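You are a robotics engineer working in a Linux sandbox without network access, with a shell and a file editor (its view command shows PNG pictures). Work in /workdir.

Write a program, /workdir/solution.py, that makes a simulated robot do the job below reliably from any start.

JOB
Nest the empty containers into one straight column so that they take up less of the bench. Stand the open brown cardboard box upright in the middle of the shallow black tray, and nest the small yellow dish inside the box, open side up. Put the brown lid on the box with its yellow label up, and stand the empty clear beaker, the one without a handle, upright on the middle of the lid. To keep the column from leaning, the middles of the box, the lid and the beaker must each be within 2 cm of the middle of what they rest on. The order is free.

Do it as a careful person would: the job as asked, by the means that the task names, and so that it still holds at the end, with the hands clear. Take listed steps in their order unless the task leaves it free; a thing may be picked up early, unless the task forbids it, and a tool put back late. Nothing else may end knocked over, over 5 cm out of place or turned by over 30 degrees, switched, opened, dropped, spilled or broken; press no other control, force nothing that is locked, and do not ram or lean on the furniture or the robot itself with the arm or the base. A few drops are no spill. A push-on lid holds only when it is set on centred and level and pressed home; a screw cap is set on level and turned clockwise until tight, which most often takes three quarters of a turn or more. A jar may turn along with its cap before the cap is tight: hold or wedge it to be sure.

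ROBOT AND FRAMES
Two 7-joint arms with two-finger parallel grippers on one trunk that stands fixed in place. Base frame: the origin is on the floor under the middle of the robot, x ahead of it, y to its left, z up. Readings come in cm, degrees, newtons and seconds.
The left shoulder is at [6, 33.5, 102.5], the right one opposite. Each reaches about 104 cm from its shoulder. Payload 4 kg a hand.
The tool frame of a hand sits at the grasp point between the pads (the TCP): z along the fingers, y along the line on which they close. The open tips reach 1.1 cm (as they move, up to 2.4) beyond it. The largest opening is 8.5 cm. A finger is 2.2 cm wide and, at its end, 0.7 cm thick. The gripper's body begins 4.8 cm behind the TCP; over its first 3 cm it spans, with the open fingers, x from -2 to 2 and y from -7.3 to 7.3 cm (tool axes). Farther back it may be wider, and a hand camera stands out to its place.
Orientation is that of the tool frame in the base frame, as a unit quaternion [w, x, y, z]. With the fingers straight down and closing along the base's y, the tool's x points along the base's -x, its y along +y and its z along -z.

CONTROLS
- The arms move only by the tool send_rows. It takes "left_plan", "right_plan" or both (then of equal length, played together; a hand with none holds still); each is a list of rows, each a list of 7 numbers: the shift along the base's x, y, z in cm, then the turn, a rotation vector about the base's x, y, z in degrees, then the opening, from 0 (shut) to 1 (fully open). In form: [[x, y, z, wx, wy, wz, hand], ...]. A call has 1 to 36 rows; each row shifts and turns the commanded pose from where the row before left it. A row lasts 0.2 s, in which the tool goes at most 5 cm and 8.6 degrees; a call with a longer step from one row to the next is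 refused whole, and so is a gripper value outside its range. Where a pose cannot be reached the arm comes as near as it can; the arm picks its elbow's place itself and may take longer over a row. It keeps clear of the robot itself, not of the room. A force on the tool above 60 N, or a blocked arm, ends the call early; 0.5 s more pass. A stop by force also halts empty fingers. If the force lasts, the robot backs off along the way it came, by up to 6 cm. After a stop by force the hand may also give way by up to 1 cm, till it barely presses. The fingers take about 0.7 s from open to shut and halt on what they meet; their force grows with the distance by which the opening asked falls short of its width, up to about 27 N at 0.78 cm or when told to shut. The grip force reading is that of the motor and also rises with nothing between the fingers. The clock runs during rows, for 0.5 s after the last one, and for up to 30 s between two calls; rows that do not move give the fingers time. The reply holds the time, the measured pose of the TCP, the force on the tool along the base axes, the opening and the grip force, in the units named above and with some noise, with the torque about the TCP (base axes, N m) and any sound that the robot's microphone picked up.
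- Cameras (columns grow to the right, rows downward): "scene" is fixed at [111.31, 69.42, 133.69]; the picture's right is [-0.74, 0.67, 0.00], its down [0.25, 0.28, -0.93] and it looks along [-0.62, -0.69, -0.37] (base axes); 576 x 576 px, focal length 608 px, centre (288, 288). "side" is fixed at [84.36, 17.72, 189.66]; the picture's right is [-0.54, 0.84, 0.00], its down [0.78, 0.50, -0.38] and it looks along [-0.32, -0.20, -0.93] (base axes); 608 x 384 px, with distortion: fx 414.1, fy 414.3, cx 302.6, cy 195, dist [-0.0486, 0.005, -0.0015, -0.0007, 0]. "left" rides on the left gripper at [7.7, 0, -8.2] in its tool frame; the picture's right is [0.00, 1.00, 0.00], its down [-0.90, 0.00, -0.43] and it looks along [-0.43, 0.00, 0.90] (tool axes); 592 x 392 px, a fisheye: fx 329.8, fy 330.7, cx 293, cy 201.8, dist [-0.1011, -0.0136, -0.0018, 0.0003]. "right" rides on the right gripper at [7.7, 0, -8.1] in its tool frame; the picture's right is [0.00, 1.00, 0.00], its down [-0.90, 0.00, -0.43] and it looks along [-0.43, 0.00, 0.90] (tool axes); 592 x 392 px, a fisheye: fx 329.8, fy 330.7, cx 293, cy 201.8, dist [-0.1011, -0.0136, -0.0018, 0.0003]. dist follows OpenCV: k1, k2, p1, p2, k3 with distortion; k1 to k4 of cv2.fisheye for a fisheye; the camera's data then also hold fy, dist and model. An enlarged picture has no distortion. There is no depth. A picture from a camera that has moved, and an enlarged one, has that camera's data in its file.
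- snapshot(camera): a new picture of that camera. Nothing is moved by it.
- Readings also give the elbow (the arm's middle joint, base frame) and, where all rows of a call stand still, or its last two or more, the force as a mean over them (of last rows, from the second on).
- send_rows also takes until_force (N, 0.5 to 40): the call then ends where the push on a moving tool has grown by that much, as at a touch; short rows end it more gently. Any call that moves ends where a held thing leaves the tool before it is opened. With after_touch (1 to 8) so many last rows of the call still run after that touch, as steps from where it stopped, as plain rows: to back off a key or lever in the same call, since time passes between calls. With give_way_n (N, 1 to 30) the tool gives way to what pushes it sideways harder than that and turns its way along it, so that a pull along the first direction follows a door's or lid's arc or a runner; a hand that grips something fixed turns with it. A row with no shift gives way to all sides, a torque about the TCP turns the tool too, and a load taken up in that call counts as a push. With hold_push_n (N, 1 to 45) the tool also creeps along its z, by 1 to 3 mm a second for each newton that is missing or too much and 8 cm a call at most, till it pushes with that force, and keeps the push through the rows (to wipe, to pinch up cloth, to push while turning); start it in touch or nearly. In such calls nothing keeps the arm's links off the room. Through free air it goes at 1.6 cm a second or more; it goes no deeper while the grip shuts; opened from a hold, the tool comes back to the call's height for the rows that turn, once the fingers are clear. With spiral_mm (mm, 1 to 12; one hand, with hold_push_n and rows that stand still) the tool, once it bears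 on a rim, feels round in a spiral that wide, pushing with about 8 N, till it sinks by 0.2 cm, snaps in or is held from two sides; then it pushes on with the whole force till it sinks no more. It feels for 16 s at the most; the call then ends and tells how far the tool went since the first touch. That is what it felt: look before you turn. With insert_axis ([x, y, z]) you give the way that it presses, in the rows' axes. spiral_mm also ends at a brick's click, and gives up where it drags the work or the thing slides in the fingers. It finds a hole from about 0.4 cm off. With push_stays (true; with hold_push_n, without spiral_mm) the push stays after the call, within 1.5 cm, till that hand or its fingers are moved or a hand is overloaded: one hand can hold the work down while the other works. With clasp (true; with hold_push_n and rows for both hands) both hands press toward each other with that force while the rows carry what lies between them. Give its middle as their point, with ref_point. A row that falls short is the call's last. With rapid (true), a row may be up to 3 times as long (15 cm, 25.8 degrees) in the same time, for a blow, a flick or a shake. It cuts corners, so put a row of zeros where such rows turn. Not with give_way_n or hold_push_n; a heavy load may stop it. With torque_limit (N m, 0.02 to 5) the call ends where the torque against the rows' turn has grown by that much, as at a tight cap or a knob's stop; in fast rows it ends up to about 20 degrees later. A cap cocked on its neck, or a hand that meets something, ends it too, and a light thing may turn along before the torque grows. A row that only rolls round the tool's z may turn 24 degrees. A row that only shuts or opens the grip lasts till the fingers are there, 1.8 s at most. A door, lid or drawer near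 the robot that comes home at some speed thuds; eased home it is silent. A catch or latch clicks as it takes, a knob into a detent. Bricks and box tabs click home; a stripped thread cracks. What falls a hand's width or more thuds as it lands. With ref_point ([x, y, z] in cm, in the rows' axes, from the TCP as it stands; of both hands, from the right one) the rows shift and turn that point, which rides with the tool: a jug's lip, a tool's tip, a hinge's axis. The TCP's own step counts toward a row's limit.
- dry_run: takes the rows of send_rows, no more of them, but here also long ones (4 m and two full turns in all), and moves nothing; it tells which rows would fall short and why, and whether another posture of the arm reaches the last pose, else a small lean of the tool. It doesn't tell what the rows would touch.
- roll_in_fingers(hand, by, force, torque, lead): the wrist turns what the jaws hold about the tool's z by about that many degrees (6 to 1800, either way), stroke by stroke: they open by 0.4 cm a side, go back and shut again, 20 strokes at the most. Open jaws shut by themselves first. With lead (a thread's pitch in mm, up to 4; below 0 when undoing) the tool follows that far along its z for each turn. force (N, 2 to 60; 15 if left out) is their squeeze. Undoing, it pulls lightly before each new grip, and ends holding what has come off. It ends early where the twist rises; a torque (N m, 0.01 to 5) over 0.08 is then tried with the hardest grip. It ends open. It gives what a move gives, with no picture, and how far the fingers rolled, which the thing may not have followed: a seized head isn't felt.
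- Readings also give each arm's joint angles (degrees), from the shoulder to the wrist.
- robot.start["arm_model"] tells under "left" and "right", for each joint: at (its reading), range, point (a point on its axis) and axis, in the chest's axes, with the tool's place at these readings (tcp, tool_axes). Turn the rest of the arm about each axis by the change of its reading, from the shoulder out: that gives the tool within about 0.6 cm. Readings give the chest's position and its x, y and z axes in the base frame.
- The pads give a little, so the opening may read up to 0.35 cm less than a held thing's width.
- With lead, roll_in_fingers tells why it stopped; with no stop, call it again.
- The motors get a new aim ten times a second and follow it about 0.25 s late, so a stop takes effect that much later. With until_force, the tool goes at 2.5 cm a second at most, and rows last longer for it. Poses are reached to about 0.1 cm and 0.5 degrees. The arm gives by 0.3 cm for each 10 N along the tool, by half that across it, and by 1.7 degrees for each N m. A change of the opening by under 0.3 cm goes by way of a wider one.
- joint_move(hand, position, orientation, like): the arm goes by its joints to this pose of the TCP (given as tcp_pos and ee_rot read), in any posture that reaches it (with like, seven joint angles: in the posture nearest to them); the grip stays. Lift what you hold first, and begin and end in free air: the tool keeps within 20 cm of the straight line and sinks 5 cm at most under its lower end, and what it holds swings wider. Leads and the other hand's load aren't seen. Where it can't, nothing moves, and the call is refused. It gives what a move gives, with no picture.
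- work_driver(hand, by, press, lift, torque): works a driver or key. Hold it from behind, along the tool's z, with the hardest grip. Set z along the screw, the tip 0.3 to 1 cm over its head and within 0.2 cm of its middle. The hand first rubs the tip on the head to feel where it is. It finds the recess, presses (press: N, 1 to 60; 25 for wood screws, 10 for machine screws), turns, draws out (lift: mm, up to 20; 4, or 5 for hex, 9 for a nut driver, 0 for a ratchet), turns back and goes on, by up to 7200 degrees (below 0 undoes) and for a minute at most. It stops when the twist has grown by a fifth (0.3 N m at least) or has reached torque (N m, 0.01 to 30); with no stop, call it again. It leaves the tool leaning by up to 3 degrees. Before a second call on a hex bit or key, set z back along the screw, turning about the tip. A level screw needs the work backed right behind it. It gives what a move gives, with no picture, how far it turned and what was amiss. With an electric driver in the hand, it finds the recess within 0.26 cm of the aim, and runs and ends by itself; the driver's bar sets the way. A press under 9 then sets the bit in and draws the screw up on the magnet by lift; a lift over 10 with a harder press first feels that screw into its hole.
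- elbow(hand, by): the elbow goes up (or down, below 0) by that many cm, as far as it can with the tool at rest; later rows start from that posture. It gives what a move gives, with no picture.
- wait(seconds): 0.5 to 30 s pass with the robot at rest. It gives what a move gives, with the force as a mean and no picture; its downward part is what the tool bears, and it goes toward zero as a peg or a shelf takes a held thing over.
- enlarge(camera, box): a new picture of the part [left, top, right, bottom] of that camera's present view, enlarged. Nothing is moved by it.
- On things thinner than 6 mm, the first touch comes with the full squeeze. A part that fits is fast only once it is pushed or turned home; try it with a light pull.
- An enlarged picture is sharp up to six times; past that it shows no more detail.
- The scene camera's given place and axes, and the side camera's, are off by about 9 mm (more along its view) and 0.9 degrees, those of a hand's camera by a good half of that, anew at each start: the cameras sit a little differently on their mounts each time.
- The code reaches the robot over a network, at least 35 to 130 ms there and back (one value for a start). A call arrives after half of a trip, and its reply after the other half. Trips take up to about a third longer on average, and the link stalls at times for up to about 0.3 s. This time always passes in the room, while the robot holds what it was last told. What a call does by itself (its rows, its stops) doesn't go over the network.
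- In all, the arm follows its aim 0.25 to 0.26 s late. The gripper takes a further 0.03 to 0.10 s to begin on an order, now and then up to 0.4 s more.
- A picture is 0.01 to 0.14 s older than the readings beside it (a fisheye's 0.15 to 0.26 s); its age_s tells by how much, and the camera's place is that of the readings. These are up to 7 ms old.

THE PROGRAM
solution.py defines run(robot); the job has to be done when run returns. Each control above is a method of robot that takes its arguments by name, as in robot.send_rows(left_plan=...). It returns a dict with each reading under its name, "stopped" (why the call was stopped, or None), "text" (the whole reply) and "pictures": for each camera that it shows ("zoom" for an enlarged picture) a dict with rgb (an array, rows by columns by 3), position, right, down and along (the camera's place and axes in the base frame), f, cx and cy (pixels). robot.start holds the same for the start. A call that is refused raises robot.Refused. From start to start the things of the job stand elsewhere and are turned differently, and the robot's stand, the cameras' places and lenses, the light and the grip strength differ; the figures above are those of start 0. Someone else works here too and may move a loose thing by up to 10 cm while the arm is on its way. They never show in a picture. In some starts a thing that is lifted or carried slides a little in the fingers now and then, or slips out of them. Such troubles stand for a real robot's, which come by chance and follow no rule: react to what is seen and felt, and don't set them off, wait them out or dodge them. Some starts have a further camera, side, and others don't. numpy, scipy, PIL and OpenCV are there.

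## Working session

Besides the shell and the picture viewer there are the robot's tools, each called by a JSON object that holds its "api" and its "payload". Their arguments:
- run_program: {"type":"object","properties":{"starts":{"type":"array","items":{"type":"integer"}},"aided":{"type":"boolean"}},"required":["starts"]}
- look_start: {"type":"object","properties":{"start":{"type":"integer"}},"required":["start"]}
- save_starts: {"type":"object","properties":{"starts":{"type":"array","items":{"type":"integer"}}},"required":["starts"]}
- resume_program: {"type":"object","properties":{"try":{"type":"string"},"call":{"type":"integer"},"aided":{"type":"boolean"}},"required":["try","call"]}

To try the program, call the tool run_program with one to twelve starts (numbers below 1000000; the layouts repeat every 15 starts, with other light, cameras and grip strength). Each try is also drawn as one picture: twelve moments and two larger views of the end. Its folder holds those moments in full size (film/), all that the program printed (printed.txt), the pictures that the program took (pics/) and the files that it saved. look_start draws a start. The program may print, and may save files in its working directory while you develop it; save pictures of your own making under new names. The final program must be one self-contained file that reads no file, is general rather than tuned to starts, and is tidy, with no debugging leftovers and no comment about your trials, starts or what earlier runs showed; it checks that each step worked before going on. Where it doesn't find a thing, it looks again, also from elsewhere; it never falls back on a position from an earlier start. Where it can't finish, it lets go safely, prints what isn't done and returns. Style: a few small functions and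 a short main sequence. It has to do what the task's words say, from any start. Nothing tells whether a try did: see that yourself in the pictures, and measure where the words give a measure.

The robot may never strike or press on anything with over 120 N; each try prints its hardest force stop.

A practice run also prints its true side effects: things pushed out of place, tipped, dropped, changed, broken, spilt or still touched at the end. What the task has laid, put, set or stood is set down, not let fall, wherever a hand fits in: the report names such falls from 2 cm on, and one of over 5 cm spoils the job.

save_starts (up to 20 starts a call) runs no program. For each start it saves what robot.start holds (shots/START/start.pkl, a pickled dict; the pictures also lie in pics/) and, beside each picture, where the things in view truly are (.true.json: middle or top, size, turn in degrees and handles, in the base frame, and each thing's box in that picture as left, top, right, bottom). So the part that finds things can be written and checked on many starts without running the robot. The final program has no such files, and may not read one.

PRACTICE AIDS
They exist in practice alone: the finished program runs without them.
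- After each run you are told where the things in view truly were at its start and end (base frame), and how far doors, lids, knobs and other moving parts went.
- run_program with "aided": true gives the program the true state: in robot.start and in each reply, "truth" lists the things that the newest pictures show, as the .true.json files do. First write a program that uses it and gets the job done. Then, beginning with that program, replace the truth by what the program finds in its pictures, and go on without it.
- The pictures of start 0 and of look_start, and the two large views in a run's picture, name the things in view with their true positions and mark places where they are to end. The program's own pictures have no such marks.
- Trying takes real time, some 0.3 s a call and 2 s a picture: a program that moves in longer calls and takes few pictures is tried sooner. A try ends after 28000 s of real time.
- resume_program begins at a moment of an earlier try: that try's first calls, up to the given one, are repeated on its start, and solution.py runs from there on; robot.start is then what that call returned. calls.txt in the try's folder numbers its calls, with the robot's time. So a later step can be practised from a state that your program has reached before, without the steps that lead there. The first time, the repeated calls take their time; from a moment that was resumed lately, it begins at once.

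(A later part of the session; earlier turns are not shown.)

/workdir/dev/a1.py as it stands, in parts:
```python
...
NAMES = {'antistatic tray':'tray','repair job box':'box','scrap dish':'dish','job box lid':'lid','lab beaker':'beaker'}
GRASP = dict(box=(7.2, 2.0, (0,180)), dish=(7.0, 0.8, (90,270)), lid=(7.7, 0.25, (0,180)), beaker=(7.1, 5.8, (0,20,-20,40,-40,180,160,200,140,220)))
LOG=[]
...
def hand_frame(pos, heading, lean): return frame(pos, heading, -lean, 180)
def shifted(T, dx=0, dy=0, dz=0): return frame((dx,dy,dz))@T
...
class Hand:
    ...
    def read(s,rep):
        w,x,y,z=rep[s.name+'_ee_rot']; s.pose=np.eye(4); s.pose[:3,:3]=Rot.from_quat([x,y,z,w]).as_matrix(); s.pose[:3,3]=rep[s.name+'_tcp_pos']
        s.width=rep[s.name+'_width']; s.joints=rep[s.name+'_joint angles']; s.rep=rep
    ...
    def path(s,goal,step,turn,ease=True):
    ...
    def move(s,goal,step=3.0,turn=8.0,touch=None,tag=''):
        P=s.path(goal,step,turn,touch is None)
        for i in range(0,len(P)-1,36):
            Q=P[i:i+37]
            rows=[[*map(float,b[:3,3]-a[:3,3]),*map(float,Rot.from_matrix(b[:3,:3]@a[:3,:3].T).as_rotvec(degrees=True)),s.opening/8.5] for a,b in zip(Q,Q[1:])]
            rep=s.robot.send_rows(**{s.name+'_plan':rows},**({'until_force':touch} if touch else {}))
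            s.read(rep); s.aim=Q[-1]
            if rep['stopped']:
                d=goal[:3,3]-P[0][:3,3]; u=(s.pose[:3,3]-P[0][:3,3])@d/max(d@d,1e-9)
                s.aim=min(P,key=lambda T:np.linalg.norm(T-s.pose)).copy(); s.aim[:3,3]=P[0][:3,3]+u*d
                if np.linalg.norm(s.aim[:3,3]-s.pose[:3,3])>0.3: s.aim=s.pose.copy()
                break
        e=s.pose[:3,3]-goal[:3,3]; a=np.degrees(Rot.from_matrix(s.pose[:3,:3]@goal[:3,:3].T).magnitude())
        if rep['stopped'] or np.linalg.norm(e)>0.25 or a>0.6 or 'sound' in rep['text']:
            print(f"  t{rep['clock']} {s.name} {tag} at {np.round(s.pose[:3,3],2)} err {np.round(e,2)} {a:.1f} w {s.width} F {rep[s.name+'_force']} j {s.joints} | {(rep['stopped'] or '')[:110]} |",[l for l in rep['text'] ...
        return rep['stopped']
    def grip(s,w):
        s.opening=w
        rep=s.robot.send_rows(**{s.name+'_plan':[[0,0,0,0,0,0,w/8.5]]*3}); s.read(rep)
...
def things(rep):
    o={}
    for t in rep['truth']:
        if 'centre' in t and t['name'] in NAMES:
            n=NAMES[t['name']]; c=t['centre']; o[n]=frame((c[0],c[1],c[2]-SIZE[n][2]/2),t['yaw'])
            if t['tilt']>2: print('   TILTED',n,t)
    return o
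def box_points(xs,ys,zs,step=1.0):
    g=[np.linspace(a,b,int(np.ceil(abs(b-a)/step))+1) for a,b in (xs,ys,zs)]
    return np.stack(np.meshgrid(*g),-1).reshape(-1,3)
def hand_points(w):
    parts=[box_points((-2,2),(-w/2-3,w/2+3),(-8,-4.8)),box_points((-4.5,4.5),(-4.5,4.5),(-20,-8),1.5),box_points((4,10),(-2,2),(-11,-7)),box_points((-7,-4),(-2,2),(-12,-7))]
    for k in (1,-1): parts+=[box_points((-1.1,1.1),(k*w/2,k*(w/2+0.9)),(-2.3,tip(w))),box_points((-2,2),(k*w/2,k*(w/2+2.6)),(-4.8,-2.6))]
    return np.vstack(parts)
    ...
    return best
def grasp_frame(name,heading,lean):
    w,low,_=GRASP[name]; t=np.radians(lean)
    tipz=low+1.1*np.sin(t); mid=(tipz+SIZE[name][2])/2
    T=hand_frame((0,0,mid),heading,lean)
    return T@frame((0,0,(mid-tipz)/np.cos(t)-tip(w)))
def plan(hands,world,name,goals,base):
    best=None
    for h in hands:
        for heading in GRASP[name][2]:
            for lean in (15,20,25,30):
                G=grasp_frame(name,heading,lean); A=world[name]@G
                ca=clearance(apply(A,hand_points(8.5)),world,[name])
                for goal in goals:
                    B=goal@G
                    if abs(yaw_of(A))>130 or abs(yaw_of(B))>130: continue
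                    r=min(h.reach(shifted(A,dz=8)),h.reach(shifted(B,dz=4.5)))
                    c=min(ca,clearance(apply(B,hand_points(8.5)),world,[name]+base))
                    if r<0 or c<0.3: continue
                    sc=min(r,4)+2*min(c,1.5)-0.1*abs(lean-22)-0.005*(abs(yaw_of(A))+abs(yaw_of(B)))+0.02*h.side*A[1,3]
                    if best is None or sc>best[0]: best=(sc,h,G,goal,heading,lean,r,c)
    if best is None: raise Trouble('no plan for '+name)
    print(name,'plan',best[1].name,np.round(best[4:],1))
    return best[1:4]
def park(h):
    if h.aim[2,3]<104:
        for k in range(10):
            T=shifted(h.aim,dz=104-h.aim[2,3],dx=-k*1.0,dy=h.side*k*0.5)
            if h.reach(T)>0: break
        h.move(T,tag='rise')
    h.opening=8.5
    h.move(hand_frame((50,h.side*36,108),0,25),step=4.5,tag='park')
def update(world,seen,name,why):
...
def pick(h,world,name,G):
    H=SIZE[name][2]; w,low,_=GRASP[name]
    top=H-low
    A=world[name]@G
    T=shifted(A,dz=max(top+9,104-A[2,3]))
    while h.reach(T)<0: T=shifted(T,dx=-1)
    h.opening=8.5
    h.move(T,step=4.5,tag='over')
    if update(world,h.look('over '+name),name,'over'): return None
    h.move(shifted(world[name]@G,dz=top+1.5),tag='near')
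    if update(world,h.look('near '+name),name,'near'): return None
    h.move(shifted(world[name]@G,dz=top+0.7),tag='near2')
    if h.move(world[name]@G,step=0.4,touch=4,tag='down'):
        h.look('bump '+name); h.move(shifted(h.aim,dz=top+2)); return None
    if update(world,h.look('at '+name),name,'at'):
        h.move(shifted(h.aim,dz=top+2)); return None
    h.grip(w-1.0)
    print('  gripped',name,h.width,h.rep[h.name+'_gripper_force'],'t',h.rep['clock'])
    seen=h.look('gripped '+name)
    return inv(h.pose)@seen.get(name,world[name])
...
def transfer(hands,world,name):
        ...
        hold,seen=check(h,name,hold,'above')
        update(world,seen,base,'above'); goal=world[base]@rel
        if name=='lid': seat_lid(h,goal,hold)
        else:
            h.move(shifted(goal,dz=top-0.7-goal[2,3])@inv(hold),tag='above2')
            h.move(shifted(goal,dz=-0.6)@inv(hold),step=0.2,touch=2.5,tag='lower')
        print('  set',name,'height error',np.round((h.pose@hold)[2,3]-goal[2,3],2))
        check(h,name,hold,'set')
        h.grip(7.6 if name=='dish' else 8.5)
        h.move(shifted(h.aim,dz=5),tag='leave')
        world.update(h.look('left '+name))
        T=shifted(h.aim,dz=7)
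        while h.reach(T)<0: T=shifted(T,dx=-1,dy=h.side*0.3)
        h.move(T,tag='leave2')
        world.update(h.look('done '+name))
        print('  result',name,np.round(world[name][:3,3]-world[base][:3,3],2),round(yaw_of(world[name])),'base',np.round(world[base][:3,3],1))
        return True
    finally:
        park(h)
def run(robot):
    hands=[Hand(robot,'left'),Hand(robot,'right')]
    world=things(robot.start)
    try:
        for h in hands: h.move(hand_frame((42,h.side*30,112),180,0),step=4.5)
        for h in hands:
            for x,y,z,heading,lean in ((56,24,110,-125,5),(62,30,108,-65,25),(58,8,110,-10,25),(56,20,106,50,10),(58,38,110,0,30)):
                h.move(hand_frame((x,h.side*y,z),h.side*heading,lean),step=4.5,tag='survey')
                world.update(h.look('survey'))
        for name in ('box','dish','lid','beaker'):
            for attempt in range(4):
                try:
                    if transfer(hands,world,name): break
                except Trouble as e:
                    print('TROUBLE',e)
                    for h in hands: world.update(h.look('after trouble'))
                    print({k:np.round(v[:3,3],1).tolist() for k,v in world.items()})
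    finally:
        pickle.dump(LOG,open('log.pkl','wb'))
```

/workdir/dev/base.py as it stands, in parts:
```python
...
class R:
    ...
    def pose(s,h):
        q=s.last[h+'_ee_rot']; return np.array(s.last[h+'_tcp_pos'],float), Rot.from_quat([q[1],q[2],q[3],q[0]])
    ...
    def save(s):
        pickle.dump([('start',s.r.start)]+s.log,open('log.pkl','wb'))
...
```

```bash
cd /workdir; cat > dev/logs.py <<'E'
import pickle,glob,numpy as np,re
from PIL import Image
def load(run):
    L=pickle.load(open(f'{run}/log.pkl','rb'))
    fs=[f for f in sorted(glob.glob(f'{run}/pics/*.png'),key=lambda f:int(f.split('/')[-1].split('_')[0])) if not f.split('/')[-1].startswith('000_')]
    assert len(fs)==len(L),(len(fs),len(L))
    for e,f in zip(L,fs): e['file']=f
    return L
def rgb(e): return np.array(Image.open(e['file']).convert('RGB'))
if __name__=='__main__':
    import sys
    from PIL import ImageDraw
    L=load(sys.argv[1]); pat=sys.argv[2]; sc=float(sys.argv[3]) if len(sys.argv)>3 else 1
    E=[(i,e) for i,e in enumerate(L) if re.search(pat,f"{i} {e['tag']}")]
    w,h=int(592*sc),int(392*sc); cols=max(1,1800//w); cols=min(cols,len(E))
    M=Image.new('RGB',(w*cols,h*((len(E)+cols-1)//cols)))
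    for k,(i,e) in enumerate(E):
        im=Image.open(e['file']).convert('RGB'); im.thumbnail((w,h)); ImageDraw.Draw(im).text((3,3),f"{i} {e['tag']} {e['hand']} t{e['clock']}",fill=(255,0,255)); M.paste(im,(k%cols*w,k//cols*h))
    M.save('pics/a.jpg',quality=90)
E
python3 dev/logs.py runs/005_start0 '(above|set|left) dish'; python3 -c "
import sys; sys.path.insert(0,'dev')
from logs import *
for e in load('runs/005_start0'):
    if re.search('(set|left) dish',e['tag']): print(e['tag'],e['width'],np.round(e['pose'][:3,3],2),[(t['name'],t['centre'],t['yaw'],t['tilt']) for t in e['truth'] if 'centre' in t and t['name'] in ('scrap dish','repair job box')])
"
```

```text
set dish 6.97 [66.94  0.28 89.43] [('repair job box', [67.0, -0.1, 88.3], 0.0, 0), ('scrap dish', [66.9, 0.0, 87.7], 1.0, 0)]
left dish 7.49 [66.8   0.5  94.46] [('repair job box', [66.8, 0.2, 93.3], 0.0, 0), ('scrap dish', [66.8, 0.2, 92.7], 1.0, 0)]
```

View /workdir/pics/a.jpg

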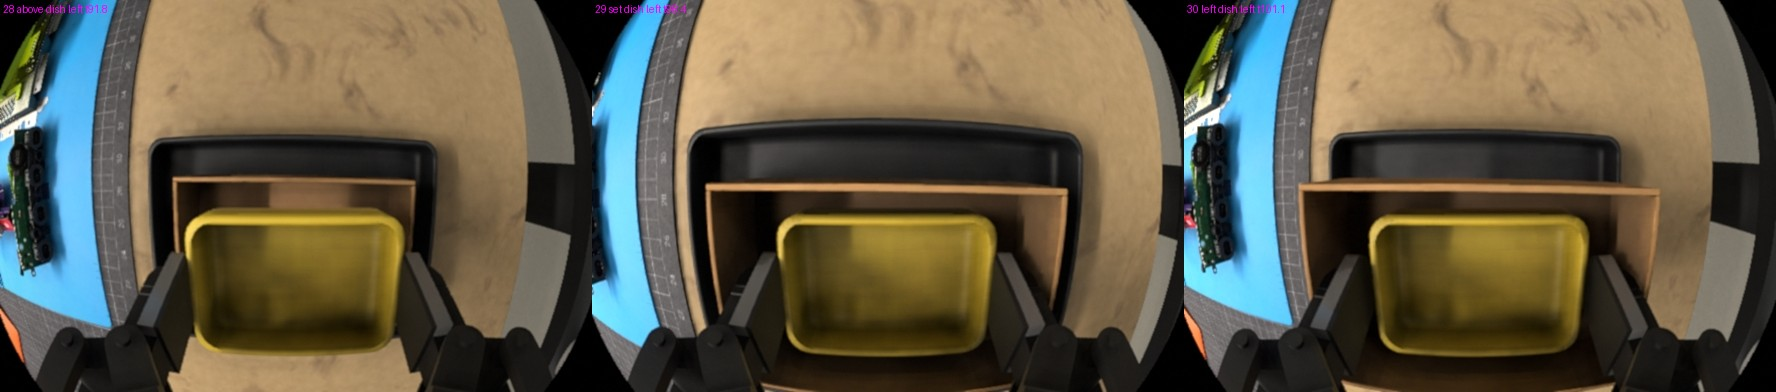

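```bash
cd /workdir; python3 - <<'E'
s=open('dev/a1.py').read()
s=s.replace("""GRASP = dict(box=(7.2, 2.0, (0,180)), dish=(7.0, 0.8, (90,270)), lid=(7.7, 0.25, (0,180)), beaker=(7.1, 5.8, (0,20,-20,40,-40,180,160,200,140,220)))""",
"""GRASP = dict(box=(7.2, 2.0, [(0,0),(180,0)],8.5), dish=(0.3, 1.0, [(a,b) for a in (90,270) for b in (3.35,-3.35)],2.6), lid=(7.7, 0.25, [(0,0),(180,0)],8.5), beaker=(7.1, 5.8, [(a,0) for a in (0,20,-20,40,-40,180,160,200,140,220)],8.5))""")
s=s.replace("""def grasp_frame(name,heading,lean):
    w,low,_=GRASP[name]""","""def grasp_frame(name,heading,lean,off):
    w,low,_,_=GRASP[name]""").replace("T=hand_frame((0,0,mid),heading,lean)","T=hand_frame((off,0,mid),heading,lean)")
s=s.replace("for heading in GRASP[name][2]:","for heading,off in GRASP[name][2]:").replace("G=grasp_frame(name,heading,lean);","G=grasp_frame(name,heading,lean,off);")
s=s.replace("hand_points(8.5)","hand_points(GRASP[name][3])").replace("w,low,_=GRASP[name]\n    top","w,low,_,op=GRASP[name]\n    top").replace("    h.opening=8.5\n    h.move(T,step=4.5,tag='over')","    h.opening=8.5\n    h.move(T,step=4.5,tag='over')")
s=s.replace("    h.move(shifted(world[name]@G,dz=top+0.7),tag='near2')","    h.opening=op\n    h.move(shifted(world[name]@G,dz=top+0.7),tag='near2'); h.grip(op)")
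s=s.replace("h.grip(w-1.0)","h.grip(max(0,w-1.0))").replace("h.grip(7.6 if name=='dish' else 8.5)","h.grip(1.0 if name=='dish' else 8.5); print('  opened',h.width)")
s=s.replace("box_points((-2,2),(-w/2-3,w/2+3),(-8,-4.8))","box_points((-2,2),(-6.5-w/10,6.5+w/10),(-8,-4.8))")
s=s.replace("        e=s.pose[:3,3]-goal[:3,3];","        if np.linalg.norm(s.aim[:3,3]-s.pose[:3,3])>0.35: s.aim=s.pose.copy()\n        e=s.pose[:3,3]-goal[:3,3];")
s=s.replace("""        for h in hands: h.move(hand_frame((42,h.side*30,112),180,0),step=4.5)
""","""        for h in hands: h.reset(hand_frame((52,h.side*34,112),h.side*-150,0))
""")
s=s.replace("    def grip(s,w):","""    def reset(s,T):
        x,y,z,w=Rot.from_matrix(T[:3,:3]).as_quat()
        rep=s.robot.joint_move(hand=s.name,position=T[:3,3].tolist(),orientation=[w,x,y,z],like=[0,25,0,70,0,80,140]); s.read(rep); s.aim=T.copy()
        print('  reset',s.name,rep['clock'],np.round(s.pose[:3,3]-T[:3,3],2),s.joints)
    def grip(s,w):""")
s=s.replace("(50,h.side*36,108)","(58,h.side*38,108)")
s=s.replace("if t['tilt']>2: print('   TILTED',n,t)","if t['tilt']>2 and (n,t['tilt']//3) not in SAID: print('   TILTED',n,t['centre'],t['yaw'],t['tilt']); SAID.add((n,t['tilt']//3))").replace("LOG=[]","LOG=[]; SAID=set()")
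s=s.replace("if rep['stopped'] or np.linalg.norm(e)>0.25 or a>0.6 or 'sound' in rep['text']:","if (rep['stopped'] and tag not in ('lower','press')) or (not rep['stopped'] and np.linalg.norm(e)>0.35) or a>0.8 or 'sound' in rep['text']:")
s=s.replace("""                    print({k:np.round(v[:3,3],1).tolist() for k,v in world.items()})
""","""                    print({k:np.round(v[:3,3],1).tolist() for k,v in world.items()})
                    if 'no plan' in str(e): return
""")
s=s.replace("    finally:\n        pickle.dump(LOG,open('log.pkl','wb'))","    finally:\n        pickle.dump(LOG,open('log.pkl','wb'))\n        print(' '*1200)")
open('dev/a1.py','w').write(s)
E
cp dev/a1.py solution.py
```

```text
(no output)
```

{"api": "run_program", "payload": {"starts": [0,6,5,1], "aided": true}}

```text
start 0: the program ran to its end; ended at 178 s after 138 calls; force stops 0; side effects: none; picture: runs/006_start0/film.png
truly, at the start (base frame, cm): repair job box middle [54.8, -22.4, 87.9], turned 0.0 degrees; antistatic tray top [67.0, 0.0, 86.3], turned 0.0 degrees; scrap dish middle [53.1, 25.0, 87.1], turned 57.0 degrees; repair job box top [54.8, -22.4, 86.2], turned 0.0 degrees; job box lid middle [67.0, -35.0, 86.8], turned 0.0 degrees; lab beaker middle [61.8, 42.1, 90.7], turned -17.0 degrees; antistatic tray middle [67.0, 0.0, 87.1], turned 0.0 degrees; job label middle [67.0, -35.0, 87.6], turned 0.0 degrees
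truly, at the end (base frame, cm): repair job box middle [66.3, 0.1, 88.3], turned 1.0 degrees; antistatic tray top [67.0, 0.0, 86.3], turned 0.0 degrees; scrap dish middle [66.4, 0.1, 87.7], turned 0.0 degrees; repair job box top [66.3, 0.1, 86.6], turned 1.0 degrees; job box lid middle [66.3, 0.0, 89.6], turned 1.0 degrees; lab beaker middle [66.1, 0.1, 95.2], turned 1.0 degrees; fine screwdriver middle [77.1, -47.6, 86.5], turned 92.0 degrees; fine screwdriver middle [78.8, -48.0, 86.5], turned 90.0 degrees; fine screwdriver middle [80.5, -48.4, 86.5], turned 88.0 degrees; antistatic brush middle [79.0, 52.0, 86.8], turned 0.0 degrees; supply lead plug middle [83.8, 30.0, 86.3], turned -90.0 degrees; solder reel middle [84.2, -50.5, 87.3], turned -90.0 degrees; cleaning cloth middle [61.9, 66.8, 86.1]; green test board middle [88.5, -43.5, 86.5], turned -86.0 degrees; blue audio board middle [83.5, 58.2, 86.5], turned -98.0 degrees; supply lead middle [91.7, 39.9, 86.3]
truly, parts that move: reset lever turns from 0 (shut) to 22 (open) degrees: -0 at the start, -0 to -0 on the way, -0 at the end; fan push switch slides from 0 (shut) to 3 (open) mm: -0 at the start, -0 to -0 on the way, -0 at the end; disc hub turns from 0 (shut) to 360 (open) degrees: -0 at the start, -0 to -0 on the way, -0 at the end; fan rotor turns from 0 (shut) to 360 (open) degrees: 0 at the start, 0 to 0 on the way, 0 at the end
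base [66.4 -0.1 86.4]
lid plan right [ 0.  20.   8.6  9. ]
  gripped lid 7.73 25.9 t 111.7
  set lid height error 0.01
  opened 8.51
  result lid [ 0.  -0.1  2.4] 1 base [66.3  0.1 86.4]
  t140.4 right park at [ 57.84 -38.19 107.68] err [-0.16 -0.19 -0.32] 0.4 w 8.51 F [0.8, -0.1, 0.2] j [26.1, 13.9, 43.1, 93.4, -19.0, 53.4, 22.3] |  | []
beaker plan left [20.  20.   4.9  9. ]
  t142.8 left over at [ 62.1   42.03 106.05] err [ 0.25 -0.07 -0.3 ] 0.3 w 8.53 F [0.3, 0.2, 0.4] j [14.8, 24.3, 39.7, 81.0, -24.1, 62.1, 24.8] |  | []
   MOVED beaker near 7.0 8 [56.6 37.4 86. ]
beaker plan left [ 0.  20.   5.4  9. ]
   MOVED beaker over 2.8 1 [54.7 35.4 86. ]
beaker plan left [ 0.  20.   5.4  9. ]
  t151.8 left over at [ 54.66  35.35 106.71] err [-0.09 -0.04  0.36] 0.3 w 8.53 F [-0.7, 0.6, 0.5] j [24.9, 11.8, 38.0, 95.1, -16.2, 57.2, 25.8] |  | []
  gripped beaker 7.05 23.3 t 160.4
  t165.3 left carry at [63.56 13.02 99.08] err [ 0.26  0.04 -0.29] 0.4 w 7.05 F [0.3, -0.1, -0.5] j [46.0, 34.0, 39.7, 79.8, -19.6, 54.2, -6.5] |  | []
  set beaker height error 0.09
  opened 8.49
  t174.9 left leave2 at [ 66.09   0.24 109.76] err [-0.21  0.26 -0.25] 0.4 w 8.49 F [0.3, 0.1, -0.2] j [46.1, 44.5, 39.5, 38.6, -19.2, 84.1, -22.4] |  | []
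  result beaker [-0.2   0.1   1.65] 1 base [66.3  0.  88.8]

start 6: the program ran to its end; ended at 198 s after 151 calls; force stops 0; side effects: none; picture: runs/006_start6/film.png
truly, at the start (base frame, cm): repair job box middle [67.1, -19.2, 87.9], turned 0.0 degrees; antistatic tray top [72.0, -5.0, 86.3], turned 0.0 degrees; scrap dish middle [68.7, 22.6, 87.1], turned -95.0 degrees; repair job box top [67.1, -19.2, 86.2], turned 0.0 degrees; job box lid middle [72.0, -40.0, 86.8], turned 0.0 degrees; lab beaker middle [79.7, 38.6, 90.7], turned -114.0 degrees
truly, at the end (base frame, cm): repair job box middle [71.7, -4.9, 88.3], turned 0.0 degrees; antistatic tray top [72.0, -5.0, 86.3], turned 0.0 degrees; scrap dish middle [71.9, -4.9, 87.7], turned 179.0 degrees; repair job box top [71.7, -4.9, 86.6], turned 0.0 degrees; job box lid middle [71.8, -5.1, 89.6], turned 0.0 degrees; lab beaker middle [71.8, -5.3, 95.2], turned -150.0 degrees; cleaning cloth middle [66.9, 61.8, 86.1]; antistatic brush middle [84.0, 47.0, 86.8], turned 0.0 degrees; fine screwdriver middle [82.1, -52.6, 86.5], turned 92.0 degrees; fine screwdriver middle [83.8, -53.0, 86.5], turned 90.0 degrees; fine screwdriver middle [85.5, -53.4, 86.5], turned 88.0 degrees; supply lead plug middle [88.8, 25.0, 86.3], turned -90.0 degrees; job label middle [71.8, -5.1, 90.4], turned 0.0 degrees; blue audio board middle [88.5, 53.2, 86.5], turned -98.0 degrees; antistatic tray middle [72.0, -5.0, 87.1], turned 0.0 degrees; solder reel middle [89.2, -55.5, 87.3], turned -90.0 degrees
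truly, parts that move: reset lever turns from 0 (shut) to 22 (open) degrees: -0 at the start, -0 to -0 on the way, -0 at the end; disc hub turns from 0 (shut) to 360 (open) degrees: -0 at the start, -0 to -0 on the way, -0 at the end; fan push switch slides from 0 (shut) to 3 (open) mm: -0 at the start, -0 to -0 on the way, -0 at the end; lens sled slides from 0 (shut) to 11 (open) mm: 0 at the start, 0 to 0 on the way, 0 at the end; fan rotor turns from 0 (shut) to 360 (open) degrees: 0 at the start, 0 to 0 on the way, 0 at the end; voltage dial turns from 0 (shut) to 240 (open) degrees: 0 at the start, 0 to 0 on the way, 0 at the end; output button slides from 0 (shut) to 2 (open) mm: -0 at the start, -0 to -0 on the way, -0 at the end; ultrasonic bath power switch turns from -12 (shut) to 12 (open) degrees: -12 at the start, -12 to -12 on the way, -12 at the end
r -0.04
  opened 1.0
  result dish [0.1 0.  0.2] -180 base [72.  -5.  86.4]
lid plan right [ 0.  20.   7.2  9. ]
  t115.7 right over at [ 72.05 -39.73 104.14] err [0.36 0.27 0.14] 0.4 w 8.47 F [0.4, -0.1, -0.5] j [9.7, 38.1, 35.1, 61.0, -28.1, 68.1, 21.9] |  | []
  gripped lid 7.74 27.1 t 123.7
   SLID lid lifted [ 0.1   0.03 -5.59] w 6.66 t 125.2 [ 72.  -40.1  86. ]
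  t126.0 right rise at [ 71.5  -40.17  93.52] err [ -0.19  -0.17 -10.48] 0.2 w 6.66 F [0.0, -0.2, -0.7] j [9.7, 41.4, 32.3, 75.4, -32.6, 51.5, 29.2] | stopped in row 1 (right hand): the held thing left the tool; the commanded pose is now the measured one | []
TROUBLE dropped lid
{'box': [72.0, -5.0, 86.4], 'dish': [72.1, -5.0, 86.6], 'lid': [72.0, -40.1, 86.0], 'beaker': [79.7, 38.6, 86.0], 'tray': [72.0, -5.0, 86.0]}
lid plan right [ 0.  20.   7.2  9. ]
  gripped lid 7.71 26.7 t 138.2
  set lid height error 0.02
  opened 8.54
  result lid [ 0.1 -0.2  2.4] 0 base [71.7 -4.9 86.4]
  t167.0 right park at [ 57.7  -38.33 108.09] err [-0.3  -0.33  0.09] 0.4 w 8.54 F [-0.4, -0.7, -0.3] j [26.9, 13.5, 44.6, 93.4, -19.7, 53.8, 23.7] |  | []
beaker plan left [140.   30.    4.8   9. ]
  gripped beaker 6.91 27.7 t 178.9
  set beaker height error 0.08
  opened 8.51
  result beaker [ 0.   -0.2   1.65] -150 base [71.8 -5.1 88.8]

start 5: the program ran to its end; ended at 177 s after 138 calls; force stops 0; side effects: none; picture: runs/006_start5/film.png
truly, at the start (base frame, cm): repair job box middle [67.1, -15.3, 87.9], turned 0.0 degrees; antistatic tray top [67.0, 0.0, 86.3], turned 0.0 degrees; scrap dish middle [69.0, 33.1, 87.1], turned 121.0 degrees; repair job box top [67.1, -15.3, 86.2], turned 0.0 degrees; job box lid middle [67.0, -35.0, 86.8], turned 0.0 degrees; lab beaker middle [72.5, 22.9, 90.7], turned 102.0 degrees; antistatic tray middle [67.0, 0.0, 87.1], turned 0.0 degrees; job label middle [67.0, -35.0, 87.6], turned 0.0 degrees
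truly, at the end (base frame, cm): repair job box middle [67.3, 0.1, 88.3], turned 0.0 degrees; antistatic tray top [67.0, 0.0, 86.3], turned 0.0 degrees; scrap dish middle [67.2, 0.0, 87.7], turned 0.0 degrees; repair job box top [67.3, 0.1, 86.6], turned 0.0 degrees; job box lid middle [67.4, 0.0, 89.6], turned 0.0 degrees; lab beaker middle [67.3, -0.1, 95.2], turned 135.0 degrees; fine screwdriver middle [77.1, -47.6, 86.5], turned 92.0 degrees; fine screwdriver middle [78.8, -48.0, 86.5], turned 90.0 degrees; antistatic brush middle [79.0, 52.0, 86.8], turned 0.0 degrees; fine screwdriver middle [80.5, -48.4, 86.5], turned 88.0 degrees; supply lead plug middle [83.8, 30.0, 86.3], turned -90.0 degrees; cleaning cloth middle [61.8, 66.8, 86.1]; solder reel middle [84.2, -50.5, 87.3], turned -90.0 degrees; green test board middle [88.5, -43.5, 86.5], turned -86.0 degrees; blue audio board middle [83.5, 58.2, 86.5], turned -98.0 degrees; supply lead middle [91.6, 39.9, 86.3]
truly, parts that move: fan push switch slides from 0 (shut) to 3 (open) mm: -0 at the start, -0 to -0 on the way, -0 at the end; fan rotor turns from 0 (shut) to 360 (open) degrees: 0 at the start, 0 to 0 on the way, 0 at the end; reset lever turns from 0 (shut) to 22 (open) degrees: -0 at the start, -0 to -0 on the way, -0 at the end; disc hub turns from 0 (shut) to 360 (open) degrees: -0 at the start, -0 to -0 on the way, -0 at the end; lens sled slides from 0 (shut) to 11 (open) mm: 0 at the start, 0 to 0 on the way, 0 at the end
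 reset left 1.8 [ 0.05  0.12 -0.08] [-6.6, 20.7, -8.1, 67.8, 2.9, 91.7, 149.2]
  reset right 4.7 [0.03 0.   0.05] [-6.5, 20.7, -8.0, 67.4, 2.7, 92.1, 149.0]
box plan right [ 0.  20.   8.2  3.4]
   MOVED box near 6.5 1 [ 61. -13.  86.]
box plan right [ 0.  20.   8.2  2.3]
   MOVED box over 0.5 0 [ 60.5 -12.8  86. ]
box plan right [ 0.  20.   8.2  2.1]
  gripped box 6.77 19.0 t 60.9
  set box height error 0.09
  opened 8.53
  result box [0.  0.  0.4] 0 base [67.  0. 86.]
dish plan left [270.   30.    3.1   3.4]
  gripped dish 0.26 29.2 t 87.9
  set dish height error -0.01
  opened 0.99
  result dish [-0.2 -0.1  0.2] 0 base [67.5  0.  86.4]
lid plan right [ 0.  20.   7.7  9. ]
  gripped lid 7.74 30.3 t 122.1
  set lid height error 0.02
  opened 8.5
  result lid [ 0.1 -0.1  2.4] 0 base [67.3  0.1 86.4]
beaker plan left [220.   20.    5.2   7.2]
  t153.3 left over at [ 73.32  18.45 106.21] err [ 0.07 -0.35 -0.14] 0.1 w 8.52 F [-0.5, 0.4, -0.2] j [19.8, 40.7, 12.2, 47.9, -2.6, 72.9, -15.5] |  | []
  gripped beaker 6.92 32.7 t 161.6
  t163.1 left lift at [73.2  19.09 99.84] err [-0.05  0.29  0.24] 0.1 w 6.92 F [0.5, 0.7, -1.0] j [19.7, 40.9, 11.5, 59.2, -2.4, 61.2, -15.5] |  | []
  set beaker height error -0.03
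  opened 8.5
  result beaker [-0.1  -0.1   1.65] 135 base [67.4  0.  88.8]

start 1: the program ran to its end; ended at 197 s after 148 calls; force stops 0; side effects: none; picture: runs/006_start1/film.png
truly, at the start (base frame, cm): repair job box middle [53.5, -12.6, 87.9], turned 0.0 degrees; antistatic tray top [62.0, 0.0, 86.3], turned 0.0 degrees; scrap dish middle [60.9, 32.5, 87.1], turned 3.0 degrees; repair job box top [53.5, -12.6, 86.2], turned 0.0 degrees; job box lid middle [62.0, -35.0, 86.8], turned 0.0 degrees; lab beaker middle [62.8, 42.2, 90.7], turned 24.0 degrees; job label middle [62.0, -35.0, 87.6], turned 0.0 degrees; antistatic tray middle [62.0, 0.0, 87.1], turned 0.0 degrees; supply lead plug middle [78.8, 30.0, 86.3], turned -90.0 degrees
truly, at the end (base frame, cm): repair job box middle [61.7, 0.1, 88.3], turned 0.0 degrees; antistatic tray top [62.0, 0.0, 86.3], turned 0.0 degrees; scrap dish middle [61.9, 0.1, 87.7], turned 180.0 degrees; repair job box top [61.7, 0.1, 86.6], turned 0.0 degrees; job box lid middle [61.7, 0.1, 89.6], turned 0.0 degrees; lab beaker middle [61.7, 0.1, 95.2], turned 15.0 degrees; fine screwdriver middle [72.1, -47.6, 86.5], turned 92.0 degrees; fine screwdriver middle [73.8, -48.0, 86.5], turned 90.0 degrees; antistatic brush middle [74.0, 52.0, 86.8], turned 0.0 degrees; fine screwdriver middle [75.5, -48.4, 86.5], turned 88.0 degrees; supply lead plug middle [78.8, 30.0, 86.3], turned -90.0 degrees; solder reel middle [79.2, -50.5, 87.3], turned -90.0 degrees; green test board middle [83.5, -43.5, 86.5], turned -86.0 degrees; supply lead middle [86.7, 39.9, 86.3]; blue audio board middle [78.5, 58.2, 86.5], turned -98.0 degrees; cleaning cloth middle [56.9, 66.8, 86.1]
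truly, parts that move: fan push switch slides from 0 (shut) to 3 (open) mm: -0 at the start, -0 to -0 on the way, -0 at the end; fan rotor turns from 0 (shut) to 360 (open) degrees: 0 at the start, 0 to 0 on the way, 0 at the end; reset lever turns from 0 (shut) to 22 (open) degrees: -0 at the start, -0 to -0 on the way, -0 at the end; disc hub turns from 0 (shut) to 360 (open) degrees: -0 at the start, -0 to -0 on the way, -0 at the end
52.1 right carry at [ 58.81 -13.08  93.66] err [ 0.04 -0.08 -0.02] 0.2 w 6.23 F [0.1, 0.3, -0.7] j [46.3, 30.7, 31.9, 94.2, -12.9, 40.8, -12.4] | stopped in row 3 (right hand): the held thing left the tool; the commanded pose is now the measured one | []
   SLID box beside [-2.43  0.19 -3.68] w 6.23 t 52.1 [ 56.6 -12.9  86. ]
TROUBLE dropped box
{'box': [56.6, -12.9, 86.0], 'dish': [60.9, 32.5, 86.0], 'lid': [62.0, -35.0, 86.0], 'beaker': [62.8, 42.2, 86.0], 'tray': [62.0, 0.0, 86.0]}
box plan right [ 0.  20.  12.1  2.3]
  gripped box 6.63 17.6 t 67.5
   SLID box above [ 0.02  0.02 -0.71] w 6.63 t 72.0 [62.   0.1 88.8]
  set box height error 0.17
  opened 8.55
  result box [0.  0.  0.4] 0 base [62.  0. 86.]
dish plan left [90.  20.   7.3  3.3]
  gripped dish 0.29 24.9 t 99.3
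   SLID dish beside [-0.05  0.11 -0.41] w 0.29 t 109.7 [59.  13.1 91.3]
  set dish height error -0.03
  opened 0.99
  result dish [0.2 0.  0.2] -180 base [61.8  0.  86.4]
lid plan right [ 0.  20.  12.1  9. ]
  gripped lid 7.74 27.3 t 138.5
  set lid height error 0.01
  opened 8.51
  result lid [0.  0.  2.4] 0 base [61.7  0.1 86.4]
beaker plan left [-20.   20.    9.3   9. ]
  gripped beaker 6.94 29.1 t 178.5
  set beaker height error 0.08
  opened 8.5
  result beaker [0.   0.   1.65] 15 base [61.7  0.1 88.8]
```

```bash
cd /workdir; for s in 0 6 5 1; do echo == $s; grep -v '^ *$' runs/006_start$s/printed.txt | head -40 | cut -c1-230; done
```

```text
== 0
  reset left 2.0 [-0.01  0.02  0.  ] [-6.6, 20.6, -8.1, 67.8, 2.6, 91.7, 149.1]
  reset right 5.5 [ 0.03 -0.05 -0.01] [-6.6, 20.9, -7.9, 67.4, 2.6, 92.1, 149.2]
box plan right [ 0.  20.   8.2  5.5]
  gripped box 6.88 15.5 t 48.6
  set box height error 0.09
  opened 8.48
  result box [-0.1 -0.1  0.4] 0 base [67.  0. 86.]
dish plan left [270.  20.   7.   9.]
  gripped dish 0.26 22.0 t 78.2
  set dish height error -0.02
  opened 1.01
  t96.3 left leave2 at [ 63.19   0.73 102.39] err [-0.35  0.05  0.07] 0.2 w 1.01 F [0.7, -0.2, -0.7] j [25.3, 44.8, 12.4, 47.3, -28.1, 83.1, 75.2] |  | []
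  result dish [0.1 0.  0.2] 0 base [66.4 -0.1 86.4]
lid plan right [ 0.  20.   8.6  9. ]
  gripped lid 7.73 25.9 t 111.7
  set lid height error 0.01
  opened 8.51
  result lid [ 0.  -0.1  2.4] 1 base [66.3  0.1 86.4]
  t140.4 right park at [ 57.84 -38.19 107.68] err [-0.16 -0.19 -0.32] 0.4 w 8.51 F [0.8, -0.1, 0.2] j [26.1, 13.9, 43.1, 93.4, -19.0, 53.4, 22.3] |  | []
beaker plan left [20.  20.   4.9  9. ]
  t142.8 left over at [ 62.1   42.03 106.05] err [ 0.25 -0.07 -0.3 ] 0.3 w 8.53 F [0.3, 0.2, 0.4] j [14.8, 24.3, 39.7, 81.0, -24.1, 62.1, 24.8] |  | []
   MOVED beaker near 7.0 8 [56.6 37.4 86. ]
beaker plan left [ 0.  20.   5.4  9. ]
   MOVED beaker over 2.8 1 [54.7 35.4 86. ]
beaker plan left [ 0.  20.   5.4  9. ]
  t151.8 left over at [ 54.66  35.35 106.71] err [-0.09 -0.04  0.36] 0.3 w 8.53 F [-0.7, 0.6, 0.5] j [24.9, 11.8, 38.0, 95.1, -16.2, 57.2, 25.8] |  | []
  gripped beaker 7.05 23.3 t 160.4
  t165.3 left carry at [63.56 13.02 99.08] err [ 0.26  0.04 -0.29] 0.4 w 7.05 F [0.3, -0.1, -0.5] j [46.0, 34.0, 39.7, 79.8, -19.6, 54.2, -6.5] |  | []
  set beaker height error 0.09
  opened 8.49
  t174.9 left leave2 at [ 66.09   0.24 109.76] err [-0.21  0.26 -0.25] 0.4 w 8.49 F [0.3, 0.1, -0.2] j [46.1, 44.5, 39.5, 38.6, -19.2, 84.1, -22.4] |  | []
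  result beaker [-0.2   0.1   1.65] 1 base [66.3  0.  88.8]
== 6
  reset left 2.6 [ 0.01  0.02 -0.02] [-5.7, 20.7, -6.5, 67.4, 2.0, 92.1, 149.7]
  reset right 9.2 [ 0.03 -0.01  0.  ] [-5.3, 20.5, -6.4, 67.9, 2.4, 91.7, 149.3]
box plan right [ 0.  20.   7.4  3.4]
  gripped box 6.76 16.6 t 52.4
  set box height error 0.1
  opened 8.47
  result box [0.1 0.  0.4] 0 base [72. -5. 86.]
dish plan left [90.  30.   3.4  9. ]
   MOVED dish near 8.8 -6 [59.9 22.  86. ]
dish plan left [90.  30.   3.4  9. ]
  gripped dish 0.28 23.0 t 89.4
  set dish height error -0.04
  opened 1.0
  result dish [0.1 0.  0.2] -180 base [72.  -5.  86.4]
lid plan right [ 0.  20.   7.2  9. ]
  t115.7 right over at [ 72.05 -39.73 104.14] err [0.36 0.27 0.14] 0.4 w 8.47 F [0.4, -0.1, -0.5] j [9.7, 38.1, 35.1, 61.0, -28.1, 68.1, 21.9] |  | []
  gripped lid 7.74 27.1 t 123.7
   SLID lid lifted [ 0.1   0.03 -5.59] w 6.66 t 125.2 [ 72.  -40.1  86. ]
  t126.0 right rise at [ 71.5  -40.17  93.52] err [ -0.19  -0.17 -10.48] 0.2 w 6.66 F [0.0, -0.2, -0.7] j [9.7, 41.4, 32.3, 75.4, -32.6, 51.5, 29.2] | stopped in row 1 (right hand): the held thing left the tool; the commanded pose
TROUBLE dropped lid
{'box': [72.0, -5.0, 86.4], 'dish': [72.1, -5.0, 86.6], 'lid': [72.0, -40.1, 86.0], 'beaker': [79.7, 38.6, 86.0], 'tray': [72.0, -5.0, 86.0]}
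lid plan right [ 0.  20.   7.2  9. ]
  gripped lid 7.71 26.7 t 138.2
  set lid height error 0.02
  opened 8.54
  result lid [ 0.1 -0.2  2.4] 0 base [71.7 -4.9 86.4]
  t167.0 right park at [ 57.7  -38.33 108.09] err [-0.3  -0.33  0.09] 0.4 w 8.54 F [-0.4, -0.7, -0.3] j [26.9, 13.5, 44.6, 93.4, -19.7, 53.8, 23.7] |  | []
beaker plan left [140.   30.    4.8   9. ]
  gripped beaker 6.91 27.7 t 178.9
  set beaker height error 0.08
  opened 8.51
  result beaker [ 0.   -0.2   1.65] -150 base [71.8 -5.1 88.8]
== 5
  reset left 1.8 [ 0.05  0.12 -0.08] [-6.6, 20.7, -8.1, 67.8, 2.9, 91.7, 149.2]
  reset right 4.7 [0.03 0.   0.05] [-6.5, 20.7, -8.0, 67.4, 2.7, 92.1, 149.0]
box plan right [ 0.  20.   8.2  3.4]
   MOVED box near 6.5 1 [ 61. -13.  86.]
box plan right [ 0.  20.   8.2  2.3]
   MOVED box over 0.5 0 [ 60.5 -12.8  86. ]
box plan right [ 0.  20.   8.2  2.1]
  gripped box 6.77 19.0 t 60.9
  set box height error 0.09
  opened 8.53
  result box [0.  0.  0.4] 0 base [67.  0. 86.]
dish plan left [270.   30.    3.1   3.4]
  gripped dish 0.26 29.2 t 87.9
  set dish height error -0.01
  opened 0.99
  result dish [-0.2 -0.1  0.2] 0 base [67.5  0.  86.4]
lid plan right [ 0.  20.   7.7  9. ]
  gripped lid 7.74 30.3 t 122.1
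  set lid height error 0.02
  opened 8.5
  result lid [ 0.1 -0.1  2.4] 0 base [67.3  0.1 86.4]
beaker plan left [220.   20.    5.2   7.2]
  t153.3 left over at [ 73.32  18.45 106.21] err [ 0.07 -0.35 -0.14] 0.1 w 8.52 F [-0.5, 0.4, -0.2] j [19.8, 40.7, 12.2, 47.9, -2.6, 72.9, -15.5] |  | []
  gripped beaker 6.92 32.7 t 161.6
  t163.1 left lift at [73.2  19.09 99.84] err [-0.05  0.29  0.24] 0.1 w 6.92 F [0.5, 0.7, -1.0] j [19.7, 40.9, 11.5, 59.2, -2.4, 61.2, -15.5] |  | []
  set beaker height error -0.03
  opened 8.5
  result beaker [-0.1  -0.1   1.65] 135 base [67.4  0.  88.8]
== 1
  reset left 2.9 [-0.04  0.02 -0.02] [-6.8, 20.7, -8.3, 67.6, 2.8, 92.0, 149.0]
  reset right 5.4 [ 0.   -0.01  0.01] [-6.3, 20.8, -7.8, 67.3, 2.7, 92.3, 149.0]
box plan right [ 0.  20.  12.1  2. ]
  gripped box 6.79 17.9 t 48.8
  t52.1 right carry at [ 58.81 -13.08  93.66] err [ 0.04 -0.08 -0.02] 0.2 w 6.23 F [0.1, 0.3, -0.7] j [46.3, 30.7, 31.9, 94.2, -12.9, 40.8, -12.4] | stopped in row 3 (right hand): the held thing left the tool; the commanded pose i
   SLID box beside [-2.43  0.19 -3.68] w 6.23 t 52.1 [ 56.6 -12.9  86. ]
TROUBLE dropped box
{'box': [56.6, -12.9, 86.0], 'dish': [60.9, 32.5, 86.0], 'lid': [62.0, -35.0, 86.0], 'beaker': [62.8, 42.2, 86.0], 'tray': [62.0, 0.0, 86.0]}
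box plan right [ 0.  20.  12.1  2.3]
  gripped box 6.63 17.6 t 67.5
   SLID box above [ 0.02  0.02 -0.71] w 6.63 t 72.0 [62.   0.1 88.8]
  set box height error 0.17
  opened 8.55
  result box [0.  0.  0.4] 0 base [62.  0. 86.]
dish plan left [90.  20.   7.3  3.3]
  gripped dish 0.29 24.9 t 99.3
   SLID dish beside [-0.05  0.11 -0.41] w 0.29 t 109.7 [59.  13.1 91.3]
  set dish height error -0.03
  opened 0.99
  result dish [0.2 0.  0.2] -180 base [61.8  0.  86.4]
lid plan right [ 0.  20.  12.1  9. ]
  gripped lid 7.74 27.3 t 138.5
  set lid height error 0.01
  opened 8.51
  result lid [0.  0.  2.4] 0 base [61.7  0.1 86.4]
beaker plan left [-20.   20.    9.3   9. ]
  gripped beaker 6.94 29.1 t 178.5
  set beaker height error 0.08
  opened 8.5
  result beaker [0.   0.   1.65] 15 base [61.7  0.1 88.8]
```

```bash
cd /workdir; cat > dev/cal0.py <<'E'
import sys,time; sys.path.insert(0,'dev')
from logs import *
import cv2
from scipy.spatial.transform import Rotation as Rot
from scipy.optimize import least_squares
inv=np.linalg.inv
def apply(T,p): return np.asarray(p,float)@T[:3,:3].T+T[:3,3]
def twist(v):
    T=np.eye(4); T[:3,:3]=Rot.from_rotvec(v[3:6],degrees=True).as_matrix(); T[:3,3]=v[:3]; return T
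class View:
    def __init__(s,e,mount=np.eye(4)):
        p=e['pic']; s.e=e; s.rgb=rgb(e); s.given=np.eye(4); s.given[:3]=np.column_stack([p['right'],p['down'],p['along'],p['position']])
        u,_,vt=np.linalg.svd(s.given[:3,:3]); s.given[:3,:3]=u@vt
        s.pose=s.given@mount; s.f=np.array([p['f'],p['fy']]); s.c=np.array([p['cx'],p['cy']]); s.k=p['dist']
    def project(s,P):
        q=apply(inv(s.pose),P); r=np.hypot(q[...,0],q[...,1])+1e-9; t=np.minimum(np.arctan2(r,q[...,2]),1.35); t2=t*t; k=s.k
        d=t*(1+t2*(k[0]+t2*(k[1]+t2*(k[2]+t2*k[3]))))
        return q[...,:2]*(d/r)[...,None]*s.f+s.c
def ortho(v,img,z,x0,x1,y0,y1,res):
    X,Y=np.meshgrid(np.arange(x0,x1,res),np.arange(y0,y1,res),indexing='ij')
    uv=v.project(np.stack([X,Y,np.full_like(X,z)],-1)).astype(np.float32)
    return cv2.remap(img,uv[...,0],uv[...,1],cv2.INTER_LINEAR)
if __name__=='__main__':
    L=load(sys.argv[1])
    V=[View(e) for e in L if e['tag']=='survey']
    O=[cv2.resize(ortho(v,v.rgb,86,40,100,-60,60,0.1),None,fx=.37,fy=.37,interpolation=cv2.INTER_AREA) for v in V]
    Image.fromarray(np.vstack([np.hstack(O[i:i+4]+[O[0]*0]*(4-len(O[i:i+4]))) for i in range(0,10,4)])).save('pics/a.jpg',quality=90)
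E
python3 dev/cal0.py runs/006_start5
```

```text
(no output)
```

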